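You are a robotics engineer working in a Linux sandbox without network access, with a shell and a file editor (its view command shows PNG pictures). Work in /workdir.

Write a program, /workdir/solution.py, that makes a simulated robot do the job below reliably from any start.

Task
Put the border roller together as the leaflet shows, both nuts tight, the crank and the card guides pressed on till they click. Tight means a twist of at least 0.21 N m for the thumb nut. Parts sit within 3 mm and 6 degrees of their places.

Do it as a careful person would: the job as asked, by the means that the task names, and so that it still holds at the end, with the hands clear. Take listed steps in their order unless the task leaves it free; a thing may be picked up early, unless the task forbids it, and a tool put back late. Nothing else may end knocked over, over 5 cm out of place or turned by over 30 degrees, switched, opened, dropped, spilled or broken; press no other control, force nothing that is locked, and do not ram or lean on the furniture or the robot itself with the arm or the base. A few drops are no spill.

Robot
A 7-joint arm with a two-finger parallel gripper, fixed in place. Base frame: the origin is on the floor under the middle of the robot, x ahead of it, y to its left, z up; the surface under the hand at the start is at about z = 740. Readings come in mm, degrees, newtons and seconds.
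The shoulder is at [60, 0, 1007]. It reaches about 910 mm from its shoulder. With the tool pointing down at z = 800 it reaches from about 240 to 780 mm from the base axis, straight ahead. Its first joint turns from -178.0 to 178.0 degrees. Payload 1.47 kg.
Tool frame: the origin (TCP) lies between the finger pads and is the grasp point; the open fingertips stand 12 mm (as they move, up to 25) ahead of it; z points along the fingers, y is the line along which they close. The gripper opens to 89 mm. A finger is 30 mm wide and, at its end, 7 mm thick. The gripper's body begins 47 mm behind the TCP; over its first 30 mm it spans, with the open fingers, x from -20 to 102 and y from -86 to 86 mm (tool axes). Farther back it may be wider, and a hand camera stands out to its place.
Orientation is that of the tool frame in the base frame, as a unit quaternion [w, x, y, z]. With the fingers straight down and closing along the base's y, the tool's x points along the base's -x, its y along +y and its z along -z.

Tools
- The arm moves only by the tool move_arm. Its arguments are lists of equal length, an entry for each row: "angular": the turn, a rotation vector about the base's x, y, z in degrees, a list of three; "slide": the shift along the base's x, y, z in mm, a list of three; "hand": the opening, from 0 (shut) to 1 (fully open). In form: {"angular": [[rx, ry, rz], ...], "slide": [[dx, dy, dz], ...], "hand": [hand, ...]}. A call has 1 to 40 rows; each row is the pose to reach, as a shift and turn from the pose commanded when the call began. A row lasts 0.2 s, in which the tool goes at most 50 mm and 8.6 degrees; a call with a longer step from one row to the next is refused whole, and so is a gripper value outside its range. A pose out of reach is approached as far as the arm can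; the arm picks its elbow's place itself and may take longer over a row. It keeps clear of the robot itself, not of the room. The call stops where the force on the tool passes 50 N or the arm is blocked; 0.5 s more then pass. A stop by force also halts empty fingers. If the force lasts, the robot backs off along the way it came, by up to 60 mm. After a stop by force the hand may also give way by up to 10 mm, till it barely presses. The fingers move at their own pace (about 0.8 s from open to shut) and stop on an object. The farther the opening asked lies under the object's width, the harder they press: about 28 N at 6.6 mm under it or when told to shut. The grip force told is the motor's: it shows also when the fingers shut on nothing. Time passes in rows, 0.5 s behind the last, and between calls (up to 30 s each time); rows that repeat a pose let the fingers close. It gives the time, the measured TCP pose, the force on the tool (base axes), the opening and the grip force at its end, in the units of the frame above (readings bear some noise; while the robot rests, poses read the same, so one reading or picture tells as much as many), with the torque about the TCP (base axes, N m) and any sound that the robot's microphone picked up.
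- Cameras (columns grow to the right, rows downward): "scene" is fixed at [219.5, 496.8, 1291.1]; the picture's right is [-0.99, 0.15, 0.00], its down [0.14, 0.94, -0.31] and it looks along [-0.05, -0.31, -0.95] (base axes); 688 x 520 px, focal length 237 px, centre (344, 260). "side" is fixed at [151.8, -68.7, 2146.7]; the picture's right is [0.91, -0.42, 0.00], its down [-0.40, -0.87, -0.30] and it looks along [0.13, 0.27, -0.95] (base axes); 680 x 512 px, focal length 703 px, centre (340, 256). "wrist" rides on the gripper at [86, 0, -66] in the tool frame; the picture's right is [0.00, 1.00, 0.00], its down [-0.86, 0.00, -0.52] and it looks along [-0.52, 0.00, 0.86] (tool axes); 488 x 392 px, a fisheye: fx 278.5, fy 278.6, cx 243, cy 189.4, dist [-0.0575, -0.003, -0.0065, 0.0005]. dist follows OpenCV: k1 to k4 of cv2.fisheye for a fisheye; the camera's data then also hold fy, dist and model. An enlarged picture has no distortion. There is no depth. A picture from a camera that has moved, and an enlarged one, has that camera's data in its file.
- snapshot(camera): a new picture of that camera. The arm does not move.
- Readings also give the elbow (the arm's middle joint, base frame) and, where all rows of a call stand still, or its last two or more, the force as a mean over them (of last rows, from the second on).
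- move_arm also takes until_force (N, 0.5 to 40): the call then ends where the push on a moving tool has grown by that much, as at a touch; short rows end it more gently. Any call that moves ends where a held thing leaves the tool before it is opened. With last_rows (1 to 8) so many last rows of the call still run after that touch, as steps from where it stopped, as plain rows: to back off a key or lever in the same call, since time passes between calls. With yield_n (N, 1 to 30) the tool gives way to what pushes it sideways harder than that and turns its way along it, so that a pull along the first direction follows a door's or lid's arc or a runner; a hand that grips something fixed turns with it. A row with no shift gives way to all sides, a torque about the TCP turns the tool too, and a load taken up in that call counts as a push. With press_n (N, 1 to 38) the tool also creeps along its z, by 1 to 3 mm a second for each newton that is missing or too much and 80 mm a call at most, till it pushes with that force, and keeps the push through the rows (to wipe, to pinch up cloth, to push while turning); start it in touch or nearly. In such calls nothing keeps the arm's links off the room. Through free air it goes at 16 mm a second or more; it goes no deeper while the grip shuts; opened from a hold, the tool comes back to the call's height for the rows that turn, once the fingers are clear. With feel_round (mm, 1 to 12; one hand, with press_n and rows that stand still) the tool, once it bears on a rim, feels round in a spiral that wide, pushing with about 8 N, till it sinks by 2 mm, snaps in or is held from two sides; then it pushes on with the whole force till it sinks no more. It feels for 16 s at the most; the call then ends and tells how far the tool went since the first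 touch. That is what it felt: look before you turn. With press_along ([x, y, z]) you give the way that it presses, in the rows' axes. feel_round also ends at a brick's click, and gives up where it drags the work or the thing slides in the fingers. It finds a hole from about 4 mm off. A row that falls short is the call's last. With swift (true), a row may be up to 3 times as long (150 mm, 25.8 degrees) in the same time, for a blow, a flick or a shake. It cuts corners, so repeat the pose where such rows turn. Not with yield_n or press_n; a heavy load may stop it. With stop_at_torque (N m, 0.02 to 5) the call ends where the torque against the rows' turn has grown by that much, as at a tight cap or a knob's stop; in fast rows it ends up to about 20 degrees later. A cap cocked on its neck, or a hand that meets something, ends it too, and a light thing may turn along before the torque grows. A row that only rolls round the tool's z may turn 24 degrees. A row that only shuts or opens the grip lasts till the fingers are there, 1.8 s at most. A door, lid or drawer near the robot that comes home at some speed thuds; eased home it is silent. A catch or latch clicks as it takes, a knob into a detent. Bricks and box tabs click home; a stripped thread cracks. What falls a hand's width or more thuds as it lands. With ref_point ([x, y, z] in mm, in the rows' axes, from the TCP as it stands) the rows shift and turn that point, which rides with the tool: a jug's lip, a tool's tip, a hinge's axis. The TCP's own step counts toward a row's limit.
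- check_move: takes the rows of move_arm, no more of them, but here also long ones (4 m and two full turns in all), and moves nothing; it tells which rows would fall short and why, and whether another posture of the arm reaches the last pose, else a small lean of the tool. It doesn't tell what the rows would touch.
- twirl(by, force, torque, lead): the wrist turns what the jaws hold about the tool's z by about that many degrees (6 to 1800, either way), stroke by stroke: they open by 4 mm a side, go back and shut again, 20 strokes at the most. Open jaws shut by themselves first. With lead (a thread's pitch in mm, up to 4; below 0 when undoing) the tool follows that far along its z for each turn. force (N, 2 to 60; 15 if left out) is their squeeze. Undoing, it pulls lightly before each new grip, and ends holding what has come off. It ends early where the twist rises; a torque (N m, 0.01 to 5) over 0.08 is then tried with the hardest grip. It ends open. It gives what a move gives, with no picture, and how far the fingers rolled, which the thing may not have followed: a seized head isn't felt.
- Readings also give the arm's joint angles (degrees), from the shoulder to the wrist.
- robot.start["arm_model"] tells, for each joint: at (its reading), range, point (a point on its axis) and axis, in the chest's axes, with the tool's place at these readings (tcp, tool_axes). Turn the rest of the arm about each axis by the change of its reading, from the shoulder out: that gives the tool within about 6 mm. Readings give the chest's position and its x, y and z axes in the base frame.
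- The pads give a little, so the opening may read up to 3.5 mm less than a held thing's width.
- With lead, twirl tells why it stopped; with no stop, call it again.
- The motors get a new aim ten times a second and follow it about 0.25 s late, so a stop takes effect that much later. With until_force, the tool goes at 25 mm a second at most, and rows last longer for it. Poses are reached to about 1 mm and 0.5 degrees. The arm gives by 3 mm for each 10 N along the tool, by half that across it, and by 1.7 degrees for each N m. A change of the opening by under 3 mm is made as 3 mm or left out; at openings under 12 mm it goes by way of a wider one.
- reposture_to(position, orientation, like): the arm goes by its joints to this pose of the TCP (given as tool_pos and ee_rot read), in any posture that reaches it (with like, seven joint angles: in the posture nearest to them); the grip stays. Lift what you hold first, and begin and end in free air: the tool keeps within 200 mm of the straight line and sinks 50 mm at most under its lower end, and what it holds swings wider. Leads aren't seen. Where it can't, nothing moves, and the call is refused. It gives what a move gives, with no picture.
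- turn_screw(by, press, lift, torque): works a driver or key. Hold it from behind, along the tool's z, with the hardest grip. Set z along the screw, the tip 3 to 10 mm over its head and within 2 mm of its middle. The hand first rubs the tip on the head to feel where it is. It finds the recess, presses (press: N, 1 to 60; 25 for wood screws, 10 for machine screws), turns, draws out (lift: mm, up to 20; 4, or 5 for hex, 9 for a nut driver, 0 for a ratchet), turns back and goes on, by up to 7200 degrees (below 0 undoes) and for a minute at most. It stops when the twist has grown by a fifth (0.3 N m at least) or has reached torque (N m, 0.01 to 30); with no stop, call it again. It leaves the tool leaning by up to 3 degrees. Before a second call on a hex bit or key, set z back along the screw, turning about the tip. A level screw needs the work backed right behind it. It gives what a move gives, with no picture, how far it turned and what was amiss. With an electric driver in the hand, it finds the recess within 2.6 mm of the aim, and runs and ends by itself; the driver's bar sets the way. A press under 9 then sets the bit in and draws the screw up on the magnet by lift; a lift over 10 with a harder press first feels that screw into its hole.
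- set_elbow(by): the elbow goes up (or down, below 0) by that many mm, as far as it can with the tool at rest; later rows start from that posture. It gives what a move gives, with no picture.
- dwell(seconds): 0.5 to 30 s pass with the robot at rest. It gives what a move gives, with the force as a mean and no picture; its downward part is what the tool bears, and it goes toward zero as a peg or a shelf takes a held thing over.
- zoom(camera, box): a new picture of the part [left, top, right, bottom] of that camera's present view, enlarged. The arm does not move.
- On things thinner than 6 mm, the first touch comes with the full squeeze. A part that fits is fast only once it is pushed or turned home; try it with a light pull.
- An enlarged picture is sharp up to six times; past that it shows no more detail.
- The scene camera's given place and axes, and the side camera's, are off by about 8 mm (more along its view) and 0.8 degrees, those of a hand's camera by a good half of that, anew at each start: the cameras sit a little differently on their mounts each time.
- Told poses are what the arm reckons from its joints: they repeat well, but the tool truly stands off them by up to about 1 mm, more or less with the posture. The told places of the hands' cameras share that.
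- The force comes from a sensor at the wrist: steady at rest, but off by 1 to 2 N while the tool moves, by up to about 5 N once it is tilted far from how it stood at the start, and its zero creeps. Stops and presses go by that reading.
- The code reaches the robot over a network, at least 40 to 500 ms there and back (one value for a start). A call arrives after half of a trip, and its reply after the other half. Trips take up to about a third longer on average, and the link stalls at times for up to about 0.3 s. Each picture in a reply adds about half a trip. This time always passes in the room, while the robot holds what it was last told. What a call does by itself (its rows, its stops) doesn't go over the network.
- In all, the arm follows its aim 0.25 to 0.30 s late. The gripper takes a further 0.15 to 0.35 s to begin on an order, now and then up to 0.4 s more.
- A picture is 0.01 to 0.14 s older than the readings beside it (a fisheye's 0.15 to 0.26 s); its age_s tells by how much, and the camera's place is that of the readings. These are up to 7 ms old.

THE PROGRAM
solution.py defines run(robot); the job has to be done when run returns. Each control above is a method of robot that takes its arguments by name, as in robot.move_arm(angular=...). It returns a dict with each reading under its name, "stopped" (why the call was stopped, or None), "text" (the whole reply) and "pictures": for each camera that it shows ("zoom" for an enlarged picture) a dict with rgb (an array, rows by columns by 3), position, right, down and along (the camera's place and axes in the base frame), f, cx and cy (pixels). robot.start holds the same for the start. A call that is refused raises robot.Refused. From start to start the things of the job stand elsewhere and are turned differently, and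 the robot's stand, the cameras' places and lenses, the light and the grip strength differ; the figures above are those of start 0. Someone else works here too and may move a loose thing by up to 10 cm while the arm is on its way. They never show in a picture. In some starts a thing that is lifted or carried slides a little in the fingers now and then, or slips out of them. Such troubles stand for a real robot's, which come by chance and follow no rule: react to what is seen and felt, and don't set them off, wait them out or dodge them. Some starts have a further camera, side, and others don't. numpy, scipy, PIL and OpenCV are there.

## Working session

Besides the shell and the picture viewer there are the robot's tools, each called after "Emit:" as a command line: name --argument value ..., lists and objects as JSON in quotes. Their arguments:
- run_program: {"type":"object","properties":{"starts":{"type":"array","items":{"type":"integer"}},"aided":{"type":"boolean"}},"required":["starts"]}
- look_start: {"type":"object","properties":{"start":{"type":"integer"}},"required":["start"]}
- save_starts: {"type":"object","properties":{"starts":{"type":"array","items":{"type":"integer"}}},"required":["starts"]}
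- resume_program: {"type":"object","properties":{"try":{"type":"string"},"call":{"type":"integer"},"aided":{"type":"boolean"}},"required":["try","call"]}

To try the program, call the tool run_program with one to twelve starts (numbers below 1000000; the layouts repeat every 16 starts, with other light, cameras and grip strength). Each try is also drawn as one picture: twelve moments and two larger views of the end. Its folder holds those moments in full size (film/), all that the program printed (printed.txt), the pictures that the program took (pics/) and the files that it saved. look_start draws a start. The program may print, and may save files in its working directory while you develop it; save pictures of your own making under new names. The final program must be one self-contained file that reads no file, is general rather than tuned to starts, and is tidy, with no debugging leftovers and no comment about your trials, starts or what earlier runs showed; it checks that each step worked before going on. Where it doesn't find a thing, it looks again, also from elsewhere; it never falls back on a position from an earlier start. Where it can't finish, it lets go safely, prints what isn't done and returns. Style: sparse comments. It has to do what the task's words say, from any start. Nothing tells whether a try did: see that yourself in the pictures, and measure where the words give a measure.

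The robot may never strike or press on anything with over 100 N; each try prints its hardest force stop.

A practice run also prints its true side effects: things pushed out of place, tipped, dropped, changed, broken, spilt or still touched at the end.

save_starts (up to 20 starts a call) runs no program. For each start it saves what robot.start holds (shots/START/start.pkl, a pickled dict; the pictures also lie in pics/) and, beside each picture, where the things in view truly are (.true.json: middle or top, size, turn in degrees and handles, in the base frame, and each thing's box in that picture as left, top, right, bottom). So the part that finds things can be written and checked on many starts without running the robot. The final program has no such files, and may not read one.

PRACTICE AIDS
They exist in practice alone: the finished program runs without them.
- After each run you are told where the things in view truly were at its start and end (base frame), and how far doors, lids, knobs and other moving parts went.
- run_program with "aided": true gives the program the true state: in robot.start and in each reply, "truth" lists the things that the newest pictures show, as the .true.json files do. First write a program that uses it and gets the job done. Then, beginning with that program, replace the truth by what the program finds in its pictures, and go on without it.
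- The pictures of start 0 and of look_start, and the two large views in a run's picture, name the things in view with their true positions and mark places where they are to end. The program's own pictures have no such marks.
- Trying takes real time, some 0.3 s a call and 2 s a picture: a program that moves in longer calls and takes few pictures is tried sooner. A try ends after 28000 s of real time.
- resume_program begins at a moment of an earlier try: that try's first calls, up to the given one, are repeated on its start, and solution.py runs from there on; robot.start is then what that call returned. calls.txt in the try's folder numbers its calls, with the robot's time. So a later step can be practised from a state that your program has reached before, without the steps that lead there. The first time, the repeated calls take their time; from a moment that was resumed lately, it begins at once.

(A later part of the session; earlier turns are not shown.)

```bash
cd /workdir; cp solution.py final_053.py; sed -n 1,620p solution.py
```

```text
"""Assembles the border roller.

Every part is a small 3-D model that is matched to the hand camera's pictures: on the table, in the
fingers and in its place. Lengths are in mm, angles in degrees, poses are 4 x 4 matrices.
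"""
from dataclasses import dataclass
from functools import cached_property, lru_cache
from itertools import islice, pairwise, product

import cv2
import numpy as np
from scipy.ndimage import uniform_filter
from scipy.optimize import least_squares
from scipy.spatial import ConvexHull
from scipy.spatial.transform import Rotation

X, Y, Z = np.eye(3)


# ---------------------------------------------------------------- poses

def unit(v):
    return v / np.maximum(np.linalg.norm(v, axis=-1, keepdims=True), 1e-12)


def rot(axis, degrees):
    return Rotation.from_rotvec(np.asarray(axis, float) * degrees, degrees=True).as_matrix()


def rotvec(R):
    return Rotation.from_matrix(R).as_rotvec(degrees=True)


def pose(p=(0, 0, 0), R=None):
    T = np.eye(4)
    T[:3, 3] = p
    if R is not None:
        T[:3, :3] = R
    return T


def turn(axis, degrees):
    return pose(R=rot(axis, degrees))


def inv(T):
    return pose(-T[:3, :3].T @ T[:3, 3], T[:3, :3].T)


def apply(T, points):
    return np.asarray(points, float) @ T[:3, :3].T + T[:3, 3]


def step(d):
    """The pose of a small shift (mm) and turn (degrees)."""
    return pose(d[:3], rot(d[3:], 1))


def offset(A, B):
    """Shift and turn from pose A to pose B, in A's axes."""
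    D = inv(A) @ B
    return np.r_[D[:3, 3], rotvec(D[:3, :3])]


def heading(v):
    return float(np.degrees(np.arctan2(v[1], v[0])))


def wrap(a):
    return (a + 180) % 360 - 180


def angle(a, b):
    return float(np.degrees(np.arccos(np.clip(unit(a) @ unit(b), -1, 1))))


def reach(A, B):
    return float(np.linalg.norm(A[:3, 3] - B[:3, 3]))


def apart(A, B):
    return reach(A, B), float(np.linalg.norm(offset(A, B)[3:]))


def shifted(T, by):
    return pose(T[:3, 3] + by, T[:3, :3])


def between(A, B, t):
    return pose(A[:3, 3] + t * (B[:3, 3] - A[:3, 3]), rot(rotvec(B[:3, :3] @ A[:3, :3].T), t) @ A[:3, :3])


def swing(a, b):
    """The least rotation that takes direction a to direction b."""
    axis = np.cross(a, b)
    if np.linalg.norm(axis) < 1e-6:
        axis = np.cross(a, Y if abs(a[1]) < 0.9 else X)
    return rot(unit(axis), angle(a, b))


def about(point, R):
    return pose(point - R @ point, R)


# ---------------------------------------------------------------- shapes

def rect(w, d, z, at=(0, 0), corner=0.0):
    if not corner:
        return np.array([[at[0] + i * w / 2, at[1] + j * d / 2, z] for i, j in ((1, 1), (-1, 1), (-1, -1), (1, -1))])
    centres = rect(w - 2 * corner, d - 2 * corner, z, at)
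    return np.array([c + corner * rot(Z, 90 * k + a)[:, 0] for k, c in enumerate(centres) for a in range(0, 91, 18)])


def ring(r, z, at=(0, 0), n=32):
    a = np.arange(n) * 2 * np.pi / n
    return np.c_[at[0] + r * np.cos(a), at[1] + r * np.sin(a), np.full(n, float(z))]


def box(w, d, z0, z1, at=(0, 0), corner=0.0, bevel=0.0):
    loops = [rect(w, d, z0, at, corner), rect(w, d, z1 - bevel, at, corner)]
    if bevel:
        loops.append(rect(w - 2 * bevel, d - 2 * bevel, z1, at, corner and corner - bevel))
    return np.vstack(loops)


def lathe(profile, at=(0, 0)):
    return np.vstack([ring(r, z, at) for r, z in profile])


def rod(r, z0, z1, at=(0, 0), bevels=(0, 0)):
    lo, hi = bevels
    return lathe([(r - lo, z0)] * bool(lo) + [(r, z0 + lo), (r, z1 - hi)] + [(r - hi, z1)] * bool(hi), at)


def along_x(points):
    return points[:, [2, 0, 1]]


class Shape:
    """Convex solids, and closed lines (with their face's normal) that are drawn on them."""

    def __init__(self, solids, lines=(), creased=False):
        self.solids, self.lines, self.planes, edges, start = list(solids), list(lines), [], [], 0
        for points in solids:
            hull = ConvexHull(points)
            normals = hull.equations[:, :3]
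            self.planes.append(np.unique(hull.equations.round(5), axis=0))
            for i, (corners, neighbours) in enumerate(zip(hull.simplices, hull.neighbors)):
                for k, j in enumerate(neighbours):
                    if j > i and normals[i] @ normals[j] < 0.9999:
                        edges.append((*(np.delete(corners, k) + start), *normals[i], *normals[j], 0))
            start += len(points)
        for points, normal in lines:
            n = len(points)
            edges += [(start + i, start + (i + 1) % n, *normal, *normal, 1) for i in range(n)]
            start += n
        self.vertices = np.vstack(list(solids) + [points for points, _ in lines])
        edges = np.array(edges)
        self.ends, self.left, self.right = edges[:, :2].astype(int), edges[:, 2:5], edges[:, 5:8]
        self.drawn = edges[:, 8] > 0
        self.sharp = (np.einsum('ij,ij->i', self.left, self.right) < 0.5) & creased
        self.balls = [(s.mean(0), np.linalg.norm(s - s.mean(0), axis=1).max()) for s in solids]
        self.low, self.high = self.vertices.min(0), self.vertices.max(0)
        self.middle = (self.low + self.high) / 2
        self.radius = np.linalg.norm(self.vertices - self.middle, axis=1).max()

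    @cached_property
    def skin(self):
        """The corners, and points all over the surface about 3 mm apart (more on large things)."""
        pitch, points = max(3.0, self.radius / 36), list(self.solids)
        for solid in self.solids:
            for corners in solid[ConvexHull(solid).simplices]:
                n = int(np.ptp(corners, axis=0).max() * 1.5 / pitch) + 2
                a, b = np.triu_indices(n)
                points.append(np.c_[a, b - a, n - 1 - b] @ corners / (n - 1))
        points = np.vstack(points)
        return points[np.unique((points / pitch).round(), axis=0, return_index=True)[1]]

    @cached_property
    def seams(self):
        """For 16 stretches of each edge, whether two solids meet flush there, so that nothing shows."""
        def inside(p):
            return np.any([(p @ planes[:, :3].T + planes[:, 3]).max(-1) < 0 for planes in self.planes], axis=0)

        points = np.linspace(*self.vertices[self.ends.T], 33, axis=1)[:, 1::2]
        left, right = 0.3 * self.left[:, None], 0.3 * self.right[:, None]
        covered = inside(points + left - right) | inside(points - left + right)
        return covered & ~inside(points + left + right) & ~self.drawn[:, None]

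    def hides(self, eye, points, slack=0.3):
        """Which points lie behind this shape, seen from the eye (all in its own axes)."""
        hidden, rays = np.zeros(len(points), bool), unit(points - eye)
        for planes, (centre, radius) in zip(self.planes, self.balls):
            near = np.flatnonzero(((centre - eye) ** 2).sum() - (rays @ (centre - eye)) ** 2 < radius ** 2)
            gap = planes[:, :3] @ eye + planes[:, 3] + slack
            rate = (points[near] - eye) @ planes[:, :3].T
            t = -gap / np.where(np.abs(rate) < 1e-9, 1e-9, rate)
            hidden[near] |= np.where(rate < 0, t, 0).max(1) < np.where(rate >= 0, t, 1).min(1).clip(max=1)
        return hidden

    def touches(self, points, margin):
        points = points[((points > self.low - margin) & (points < self.high + margin)).all(1)]
        for planes, (centre, radius) in zip(self.planes, self.balls):
            near = points[((points - centre) ** 2).sum(1) < (radius + margin) ** 2]
            if ((near @ planes[:, :3].T + planes[:, 3]).max(1) < margin).any():
                return True
        return False

    def outline(self, eye, spacing):
        """Evenly spread places on the edges that show from the eye: (edge, fraction along it)."""
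        a, b = self.vertices[self.ends[:, 0]], self.vertices[self.ends[:, 1]]
        view = unit(eye - a)
        left, right = np.einsum('ij,ij->i', view, self.left), np.einsum('ij,ij->i', view, self.right)
        inner = (np.minimum(left, right) > 0.12) & (self.drawn | self.sharp)
        edges = np.flatnonzero((left * right < 0) | inner)
        length = np.linalg.norm(np.cross(b - a, view), axis=1)[edges]
        total = np.cumsum(length)
        s = np.arange(spacing / 2, total[-1], spacing)
        k = np.searchsorted(total, s)
        edges, t = edges[k], 1 - (total[k] - s) / length[k]
        real = ~self.seams[edges, (t * 16).astype(int).clip(0, 15)]
        return edges[real], t[real]


# ---------------------------------------------------------------- the kit

SIDES = (-1, 1)
POST_X, POST_Y, POST_TOP = 55.0, 17.0, 105.0
DECK, BLOCK, NOTCH, PAD, BRIDGE, TABLE, SLOT = 18.0, 26.5, 15.0, 8.0, 12.0, 40.0, 7.0
MAT, CRADLE = 6.0, 7.5
LYING = (6, 6, 1.5, 2, 2, 8)


def finger_reach(width):
    """How far the fingertips stand ahead of the TCP."""
    return np.sqrt(55 ** 2 - (width / 2 - 8.9) ** 2) - 29.8


@lru_cache(None)
def hand_shape(width, whole):
    tip, solids = finger_reach(width), []
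    for side in SIDES:
        for half, corners in (
                (15, [(0, 0), (7, 0), (7, 17), (0, 17)]),
                (15, [(0, 16), (13, 16), (14, 37), (0, 37)]),
                (18, [(2, 36), (15, 36), (46, 62), (52, 80), (36, 90), (-2, 72)])):
            solids.append(np.array([[x, side * (width / 2 + out), tip - back]
                                    for out, back in corners for x in (-half, half)]))
    if not whole:
        return Shape(solids + [box(70, 130, -120, -42)])
    solids += [np.vstack([rect(46, 100, -49), rect(58, 106, -85), rect(78, 96, -150)]),
               box(84, 112, -250, -150, corner=38), box(26, 46, -144, -83, (-45, 0)), box(36, 32, -96, -48, (87, 0)),
               np.vstack([rect(24, 14, -75, (84, 0)), rect(24, 14, -132, (38, 0))])]
    return Shape(solids)


def hand(width, whole=True):
    """The gripper at an opening: whole, or only what can hide things from its camera."""
    return hand_shape(round(width), whole)


def grip_pose(point, closing, approach, width, depth, aside=0.0):
    """The tool pose that has `point` at `depth` behind the fingertips and `aside` of the pads' middle."""
    R = np.column_stack([np.cross(closing, approach), closing, approach])
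    return pose(np.asarray(point, float) - R @ [aside, 0, finger_reach(width) - depth], R)


def patch(*ranges):
    return np.array(list(product(*(np.linspace(a, b, int((b - a) / 1.5) + 1) for a, b in ranges))))


class Kind:
    """A kind of part.

    colour: the names of the colour masks in which it shows.
    rests: the directions that can point up when it lies still, the one that it is taken from first.
    faces: (closing axis, width, points between the two faces) for any grip that only moves it.
    grips: (point, closing axis, approach, width, depth) for the grips that it is mounted with.
    mirror, spin: whether half a turn about z leaves it the same; the axis that it is round about.
    coloured: the one solid that bears the colour, if not all do.
    topple: how far short of a better rest it may be let go, as it then tips over by itself.
    """

    def __init__(self, name, shape, colour, rests, faces=(), grips=(), mirror=True, spin=None, coloured=None, topple=0):
        self.name, self.shape, self.colour = name, shape, colour
        self.faces, self.spin, self.topple = faces, spin, topple
        self.coloured = shape if coloured is None else Shape([shape.solids[coloured]])
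        self.twins = [np.eye(4), turn(Z, 180)] if mirror else [np.eye(4)]
        normals = -ConvexHull(np.vstack(shape.solids)).equations[:, :3]
        ups = [up if spin is not None else normals[(normals @ up).argmax()] for up in rests]
        self.rests = [swing(up, Z) for up in ups]
        self.grips = [(grip_pose(point, side * closing, approach, width, depth), width)
                      for point, closing, approach, width, depth in grips for side in SIDES]

    def lookalikes(self):
        """Sets of moves that lead to poses whose outline is easily taken for the true one's."""
        if self.spin is None or not self.spin[0]:
            return []
        return [[pose(shift * Y, rot(Z, yaw)) for shift, yaw in product((0, -3, 3), (0, -4, 4))],
                [pose(shift * X) for shift in (0, -7, 7)]]

    def tidy(self, T):
        """The same placing, with a round part spun so that its y axis lies level."""
        if self.spin is None or abs(T[2, :3] @ self.spin) > 0.9:
            return T
        up = T[2, :3] - self.spin * (T[2, :3] @ self.spin)
        wanted = Z if self.spin[0] else X
        return T @ turn(self.spin, np.degrees(np.arctan2(np.cross(wanted, up) @ self.spin, wanted @ up)))

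    def variants(self, T):
        T = self.tidy(T)
        if self.spin is not None and abs(T[2, :3] @ self.spin) > 0.9:
            return [T @ turn(self.spin, a) for a in range(0, 360, 20)]
        return [T @ S for S in self.twins]

    def rest_of(self, T):
        """The nearest rest, the twin of the pose that is nearest to it, and the tilt from it."""
        tilt, rest, k = min((angle((self.tidy(T) @ S)[2, :3], R[2]), i, k)
                            for i, R in enumerate(self.rests) for k, S in enumerate(self.twins))
        return rest, self.tidy(T) @ self.twins[k], tilt

    def right_way_up(self, T):
        """Parts that are alike on both faces are always taken to lie face up."""
        return T[2, 2] > -0.1 or self not in (PADS, TOP)

    def better_rests(self, rest):
        """The rests, a quarter turn from this one, that come before it."""
        return [i for i in range(rest) if angle(self.rests[i][2], self.rests[rest][2]) < 120]

    def release(self, now, rest):
        """How the part is held when it is let go on its way from one rest to another."""
        return self.rests[rest] @ rot(unit(np.cross(self.rests[now][2], self.rests[rest][2])), self.topple)

    @lru_cache(None)
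    def passing_grips(self, up, floor, then):
        """Grips that clear the floor both as the part lies and as it is laid down: (cost, grip, width).

        `up` and `then` point up at these two times, in the part's axes; `floor` is the floor's place along `up`.
        """
        ups, options = np.array([up, then]), []
        floors = np.array([floor, (self.shape.vertices @ ups[1]).min()])
        for rank, (closing, width, points) in enumerate(self.faces):
            if abs(ups[0] @ closing) > 0.45 or (abs(ups[1] @ closing) > 0.2 and up != then):
                continue
            down = -unit(ups[0] - closing * (ups[0] @ closing))
            for side, lean, zone in product(SIDES, range(-65, 66, 5), (range(-6, 7, 2), (-14, -12), (12, 14))):
                approach = rot(closing, lean) @ down
                R = np.column_stack([np.cross(side * closing, approach), side * closing, approach])
                tilts = np.degrees(np.arctan2(ups @ R[:, 0], -ups @ approach))
                if tilts.min() < -33 or tilts.max() > 66:
                    continue
                depth, aside = np.array(list(product(range(-2, 13), zone))).T
                tips = points.mean(0) + depth[:, None] * approach - aside[:, None] * R[:, 0]
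                local = (points - tips[:, None]) @ R
                worth = np.mean((np.abs(local[..., 0]) < 14.5) & (local[..., 2] < -0.5), axis=1) - np.abs(aside) / 200
                worth *= (tips @ ups.T - 15 * np.abs(ups @ R[:, 0]) - floors).min(1) > 1.2
                k = len(worth) - 1 - worth[::-1].argmax()
                grip = grip_pose(points.mean(0), side * closing, approach, width, depth[k], aside[k])
                if worth[k] > 0.2 and not self.shape.touches(apply(grip, hand(width + 2).skin), 0):
                    cost = np.abs(tilts).sum() / 25 + max(0, -tilts.min() - 20) / 8 + 3 * max(0, 0.7 - worth[k])
                    cost += abs(aside[k]) / 20 + 2 * min(rank, 3) * (self in (GUIDES, CRANK, PLAIN, DOTTED))
                    options.append((cost, grip, width))
        return options

    def lying(self, R, place):
        """The pose, turned by R, with the part's middle over a place on a surface."""
        middle = R @ self.shape.middle
        return pose(np.asarray(place) - [middle[0], middle[1], (self.shape.vertices @ R[2]).min()], R)

    def middle(self, T):
        return apply(T, self.shape.middle)

    def bottom(self, T):
        return apply(T, self.shape.vertices)[:, 2].min()

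    def miss(self, T, goal):
        """The distance and angle between two poses, symmetry aside."""
        if self.spin is None:
            return min(((reach(T, goal), apart(T @ S, goal)[1]) for S in self.twins), key=lambda m: m[1])
        return reach(T, goal), min(angle((T @ S)[:3, :3] @ self.spin, goal[:3, :3] @ self.spin) for S in self.twins)


def holes(radius, z, places):
    return [(ring(radius, z, at), Z) for at in places]


def table_kind(name, colour, lines):
    solids = [box(86, 44, TABLE - 5.1, TABLE)] + [box(5, 36.2, 0, TABLE - 5.1, (i * 36, 0)) for i in SIDES]
    faces = [(Y, 44, patch((-20, 20), (0, 0), (34.5, 40))), (X, 77, patch((0, 0), (-18, 18), (0, 30)))]
    faces += [(Y, 36, patch((i * 36 - 2.5, i * 36 + 2.5), (0, 0), (0, 30))) for i in SIDES]
    faces += [(Z, 40, patch((i * 36 - 2.5, i * 36 + 2.5), (-18, 18), (20, 20))) for i in SIDES]
    return Kind(name, Shape(solids, lines, creased=True), colour, [Z, X + 0.13 * Z, Y + 0.11 * Z, -Z], faces,
                [((0, 0, TABLE), Y, -Z, 44, 9)])


def roller_kind(name, colour, stub):
    solids = [rod(13, -46, 46, bevels=(0.8, 0.8)), rod(5, -64, 64, bevels=(0.5, 0.5))]
    if stub:
        solids.append(rod(3.9, 64, 81, bevels=(0, 1.2)))
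    faces = [(Y, 26, patch(stretch, (0, 0), (0, 0))) for stretch in ((-25, 25), (-45, -15), (15, 45))]
    return Kind(name, Shape([along_x(s) for s in solids]), colour, [Z], faces,
                [((0, 0, 0), Y, -Z, 26, 7)], mirror=not stub, spin=X, coloured=0)


POSTS = [(0, j * POST_Y) for j in SIDES]
CORNERS = [(i * POST_X, j * POST_Y) for i in SIDES for j in SIDES]
GUIDE_HOLES = [(i * 24, 0) for i in SIDES]

BASE = Kind('base', Shape(
    [box(140, 176, 0.6, DECK, corner=4.4, bevel=0.5)]
    + [rod(3.9, DECK, POST_TOP if x * y > 0 else 89.4, (x, y), (0, 1.2)) for x, y in CORNERS],
    [(rect(6.2, 37.3, DECK, (i * 36, j * 54)), Z) for i in SIDES for j in SIDES]
    + [(rect(120.4, 5.2, DECK + 0.2, (0, -82.6)), Z)]), 'purple lilac', [Z], mirror=False, coloured=0)
BLOCKS = Kind('bearing block', Shape(
    [box(16.2, 50.2, 0, NOTCH)] + [box(16.2, 19.7, NOTCH, 25, (0, j * 15.25)) for j in SIDES],
    holes(4.5, 25, POSTS)), 'yellow brass', [Z, X, Y, -Z],
    [(Y, 50, patch((-8, 8), (0, 0), (0, 26))), (X, 16, patch((0, 0), (-25, 25), (0, 26))),
     (Z, 26, patch((-8, 8), (-25, 25), (13, 13)))],
    [((0, 0, BLOCK), Y, -Z, 50, 8.5)])
PADS = Kind('pressure pad', Shape([box(16, 50, 0, PAD, bevel=1)], holes(4.4, PAD - 1, POSTS)), 'red', [Z, X],
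            [(Y, 50, patch((-8, 8), (0, 0), (0, 7))), (X, 16, patch((0, 0), (-25, 25), (0, 7)))],
            [((0, 0, PAD), Y, -Z, 50, 6.5)], topple=40)
TOP = Kind('top bridge', Shape([box(130, 50, 0, BRIDGE, corner=4.3, bevel=1.1)], holes(4.5, BRIDGE - 1.1, CORNERS)),
           'purple lilac', [Z], [(Y, 50, patch((-25, 25), (0, 0), (0, 11)))], [((0, 0, BRIDGE), Y, -Z, 50, 9.5)])
FEED = table_kind('feed table', 'white chalk ivory', holes(3.2, TABLE, GUIDE_HOLES))
EXIT = table_kind('exit table', 'teal aqua', [])
PLAIN = roller_kind('plain roller', 'black soot', stub=False)
DOTTED = roller_kind('dotted roller', 'dotted', stub=True)
NUTS = Kind('thumb nut', Shape(
    [rod(8.4, 0, 5.8), lathe([(8.4, 5.8), (15.25, 9.8), (15.25, 16.9), (13.85, 18.3)])],
    holes(4.75, 18.3, [(0, 0)]) + [(ring(radius, 0), -Z) for radius in (4.4, 8.4)]),
    'black knob', [Z, X, -Z], [(Y, 30, patch((0, 0), (0, 0), (9, 17)))], [((0, 0, 18), Y, -Z, 30, 10)],
    mirror=False, spin=Z)
GUIDES = Kind('card guide', Shape(
    [rod(6.92, 0, 15.9, bevels=(0.5, 0.5)), rod(2.9, -5.7, 0, bevels=(1, 0))]), 'yellow', [X, -Z],
    [(Y, 14, patch((0, 0), (0, 0), (0.7, 15.3))), (Z, 22, patch((-3, 3), (-3, 3), (5.1, 5.1)))],
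    mirror=False, spin=Z, topple=30)
GUIDES.grips = [(grip_pose((-5.5, 0, 10.5), -Y, rot(Y, -65) @ -X, 14, 0, -15), 14)]
CRANK = Kind('crank', Shape(
    [along_x(s) for s in (rod(9, 0, 16), np.vstack([rod(9, 16, 23), rod(8.9, 16, 23, (40, 0))]),
                          rod(8.9, 23, 55, (40, 0), (0, 2)))], [(along_x(ring(4.3, 0)), -X)]),
    'purple lilac', [Z, -Z],
    [(Y, 58, patch((10, 32), (20, 20), (0, 0))), (Y, 18, patch((28, 52), (40, 40), (0, 0))),
     (X, 23, patch((11.5, 11.5), (-6, 6), (-6, 6))), (X, 39, patch((35.5, 35.5), (34, 46), (-6, 6)))]
    + [(rot(X, a) @ Y, 18, patch((28, 52), (40, 40), (0, 0))) for a in range(30, 180, 30)],
    [((26, 20, 0), Y, side * Z, 58, 6.5) for side in SIDES], mirror=False, coloured=2)

KIT = {BLOCKS: 4, PADS: 2, TOP: 1, FEED: 1, EXIT: 1, PLAIN: 1, DOTTED: 1, NUTS: 2, GUIDES: 2, CRANK: 1}
TRAY = Shape([box(134, 100, 0, 5)] + [box(10, 100, 5, 16.5, (i * 55, 0)) for i in SIDES]
             + [box(10, 5, 16.5, 25, (i * 55, y)) for i in SIDES for y in (-38, -22, 22, 38)])
LEAFLET = Shape([np.array([[i * 222, y, z] for i in SIDES for y, z in ((-4, 0), (148, 265), (203, 0))])])


def over_mat(leaflet, points, margin=0):
    """Which points lie over the mat, at whose back the leaflet stands."""
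    local = apply(inv(leaflet), points)
    return (np.abs(local[..., 0]) < 385 - margin) & (local[..., 1] > margin - 370)


class Thing:
    def __init__(self, kind, T, merit=0.0):
        self.kind, self.T, self.merit = kind, T, merit
        self.sure, self.felt = True, -np.inf

    @property
    def middle(self):
        return self.kind.middle(self.T)

    def raised(self, view, by):
        """The pose that looks the same in a view but lies higher."""
        ray = self.middle - view.frame[:3, 3]
        return shifted(self.T, ray * by / ray[2])


# ---------------------------------------------------------------- pictures

def contrast(change):
    """The strength of a change in tones; one of colour counts more than one of brightness."""
    grey = change.mean(-1, keepdims=True)
    return np.sqrt(grey[..., 0] ** 2 + 3 * ((change - grey) ** 2).sum(-1))


class View:
    """A picture with its camera. `frame` is the camera's pose: x right, y down, z along."""

    def __init__(self, picture, tool=None, width=0.0):
        self.rgb = np.asarray(picture['rgb'])
        self.f = np.array([picture['f'], picture.get('fy', picture['f'])], float)
        self.c = np.array([picture['cx'], picture['cy']], float)
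        self.dist = np.array(picture['dist'], float) if picture.get('model') == 'fisheye' else None
        if self.dist is None:
            self.c -= 0.5
        axes = np.column_stack([picture[k] for k in ('right', 'down', 'along')])
        self.frame = self.told = pose(picture['position'], Rotation.from_matrix(axes).as_matrix())
        self.tool, self.screens = tool, [] if tool is None else [(hand(width, False), tool)]
        self.size = np.array(self.rgb.shape[1::-1])
        self.tones = cv2.GaussianBlur(np.log(self.rgb.astype(np.float32) + 25), (0, 0), 0.9)
        self.grain = np.median(contrast(np.gradient(self.tones[::4], axis=1)) * np.exp(self.tones[::4].mean(2)))

    def mounted(self, mount):
        """The camera's pose, given its place in the tool and the turn of its axes from the told ones."""
        R = self.tool[:3, :3]
        return pose(apply(self.tool, mount[:3]), rot(R @ mount[3:], 1) @ self.told[:3, :3])

    def pixels(self, points):
        """The pixels of points given in the camera's axes."""
        if self.dist is None:
            return points[..., :2] / np.maximum(points[..., 2:], 1e-3) * self.f + self.c
        r = np.maximum(np.hypot(points[..., 0], points[..., 1]), 1e-9)
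        t = np.minimum(np.arctan2(r, points[..., 2]), 1.45)
        bent = t * np.polyval([*self.dist[::-1], 1], t * t)
        return points[..., :2] * (bent / r)[..., None] * self.f + self.c

    def project(self, points):
        return self.pixels(apply(inv(self.frame), points))

    def rays(self, pixels):
        q = (np.asarray(pixels, float) - self.c) / self.f
        if self.dist is None:
            return unit(np.concatenate([q, np.ones_like(q[..., :1])], -1)) @ self.frame[:3, :3].T
        bent = np.maximum(np.linalg.norm(q, axis=-1, keepdims=True), 1e-9)
        t = bent
        for _ in range(8):
            t = np.minimum(bent / np.polyval([*self.dist[::-1], 1], t * t), 1.45)
        return np.concatenate([q / bent * np.sin(t), np.cos(t)], -1) @ self.frame[:3, :3].T

    def onto(self, pixels, height):
        d, eye = self.rays(pixels), self.frame[:3, 3]
        return eye + d * ((height - eye[2]) / np.minimum(d[..., 2:], -1e-3))

    def shows(self, pixels, margin=2):
        return ((pixels >= margin) & (pixels < self.size - 1 - margin)).all(-1)

    def sample(self, image, pixels):
        q = pixels.astype(np.float32)
        return cv2.remap(image, q[..., 0], q[..., 1], cv2.INTER_LINEAR, borderMode=cv2.BORDER_REPLICATE)

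    def blocked(self, points, screens, slack=0.3):
        hidden = np.zeros(len(points), bool)
        for shape, T in [*self.screens, *screens]:
            K = inv(T)
            hidden |= shape.hides(apply(K, self.frame[:3, 3]), apply(K, points), slack)
        return hidden


class Edges:
    """A shape's edges in one view, each matched with the likeliest edge in the picture."""

    def __init__(self, view, shape, T, span, screens=()):
        M = inv(view.frame) @ T
        eye = inv(M)[:3, 3]
        self.view, self.scale = view, np.linalg.norm(shape.vertices - eye, axis=1).mean() / view.f[0]
        edges, t = shape.outline(eye, np.clip(4 * self.scale, 0.7, shape.radius / 8))
        a, b = (shape.vertices[shape.ends[edges, k]] for k in (0, 1))
        points = a + (b - a) * t[:, None]
        px = view.pixels(apply(M, points))
        keep = view.shows(px, 4) & (apply(M, points)[:, 2] > 20)
        own = shape.drawn[edges]
        keep[keep] = ~np.where(own[keep], shape.hides(eye, points[keep] + 1.5 * shape.left[edges[keep]]),
                               shape.hides(eye, points[keep]))
        keep[keep] = ~view.blocked(apply(T, points[keep]), screens)
        self.points, px = points[keep], px[keep]
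        self.count = len(px)
        if not self.count:
            return
        ahead = unit(view.pixels(apply(M, self.points + 0.1 * unit(b - a)[keep])) - px)
        self.normal = ahead[:, ::-1] * [1, -1]
        n = int(np.clip(span / self.scale, 3, 70)) + 1
        s = np.arange(-n, n + 1)
        line = px[:, None] + s[:, None] * self.normal[:, None]
        profile = sum(view.sample(view.tones, line + k * ahead[:, None]) for k in (-2, 0, 2)) / 3
        power = contrast(np.gradient(profile, axis=1))
        peak = (power[:, 1:-1] >= power[:, :-2]) & (power[:, 1:-1] > power[:, 2:])
        merit = peak * np.minimum(power[:, 1:-1], 0.12) ** 0.8 * np.exp(-1.2 * (s[1:-1] / n) ** 2)
        k, rows = merit.argmax(1) + 1, np.arange(len(px))
        before, best, after = power[rows, k - 1], power[rows, k], power[rows, k + 1]
        shift = s[k] + np.clip(0.5 * (before - after) / np.minimum(before - 2 * best + after, -1e-9), -1, 1)
        self.target = px + shift[:, None] * self.normal
        noise = 2 * view.grain * np.exp(-profile[rows, k].mean(1))
        self.trust = np.clip((best - np.maximum(noise, 0.008)) / 0.025, 0, 1) * peak[rows, k - 1]

    def errors(self, T, frame=None):
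        """How far (mm, across the line of sight) each edge stands off its match."""
        M = inv(self.view.frame if frame is None else frame) @ T
        return ((self.view.pixels(apply(M, self.points)) - self.target) * self.normal).sum(1) * self.scale


def fit(views, shape, T, loose, span=4.0, screens=(), axes=None):
    """Refine a pose on the pictures' edges; returns it with the share of its edges that were found in place.

    `loose` is how far it may be off along and about `axes` (those of the room at its middle if left out).
    """
    first = pose(apply(T, shape.middle)) if axes is None else axes
    A, K, loose, share = first, inv(first) @ T, np.array(loose, float), 0.0
    for span in np.geomspace(span, 0.6, int(3 * np.log(span / 0.6)) + 2):
        found = [e for e in (Edges(v, shape, A @ K, span, screens) for v in views) if e.count]
        if sum(e.count for e in found) < 15:
            return T, 0.0
        trust = np.concatenate([e.trust for e in found])
        grain = np.concatenate([np.full(e.count, e.scale) for e in found])
        width = np.maximum(0.35 * span, 0.7 * grain)

        def errors(P):
            return np.concatenate([e.errors(P @ K) for e in found])

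        r = errors(A)
        J = np.column_stack([(errors(A @ step(d)) - r) * 100 for d in np.eye(6) / 100])
        d, before = np.zeros(6), offset(first, A)
        for _ in range(6):
            w = trust / (1 + ((r + J @ d) / width) ** 2) ** 2 / (6 * width ** 2)
            d = -np.linalg.solve((J.T * w) @ J + np.diag(loose ** -2), (J.T * w) @ r + before / loose ** 2)
        A = A @ step(d)
        share = float(np.mean((np.abs(errors(A)) < np.maximum(0.4, 0.8 * grain)) & (trust > 0.1)))
    return A @ K, share


def search(views, shape, T, loose, span, screens=()):
    """Like fit, from several places round the pose until one suits well."""
    best = (T, 0.0)
    for shift in [0 * Z, *ring(span, 0, n=6)]:
```

```bash
cd /workdir; grep -n "#" solution.py | head -100; grep -n -i "open(\|pickle\|truth\|imwrite\|\.save" solution.py
```

```text
20:# ---------------------------------------------------------------- poses
105:# ---------------------------------------------------------------- shapes
225:# ---------------------------------------------------------------- the kit
475:# ---------------------------------------------------------------- pictures
699:# ---------------------------------------------------------------- finding parts by their colour
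832:                if kind is FEED and rest in (1, 2):  # in the shade, white is as grey as the mat
969:# ---------------------------------------------------------------- the arm
1176:# ---------------------------------------------------------------- the bench: what lies where, and free ways
1502:# ---------------------------------------------------------------- taking parts and laying them down
1570:        if kind is NUTS and T[2, 2] > 0.9:  # upside down it has the same outline
1966:        roll = 8 if held.kind is CRANK else 0.3  # it is held by two round ends
2027:# ---------------------------------------------------------------- the job
```

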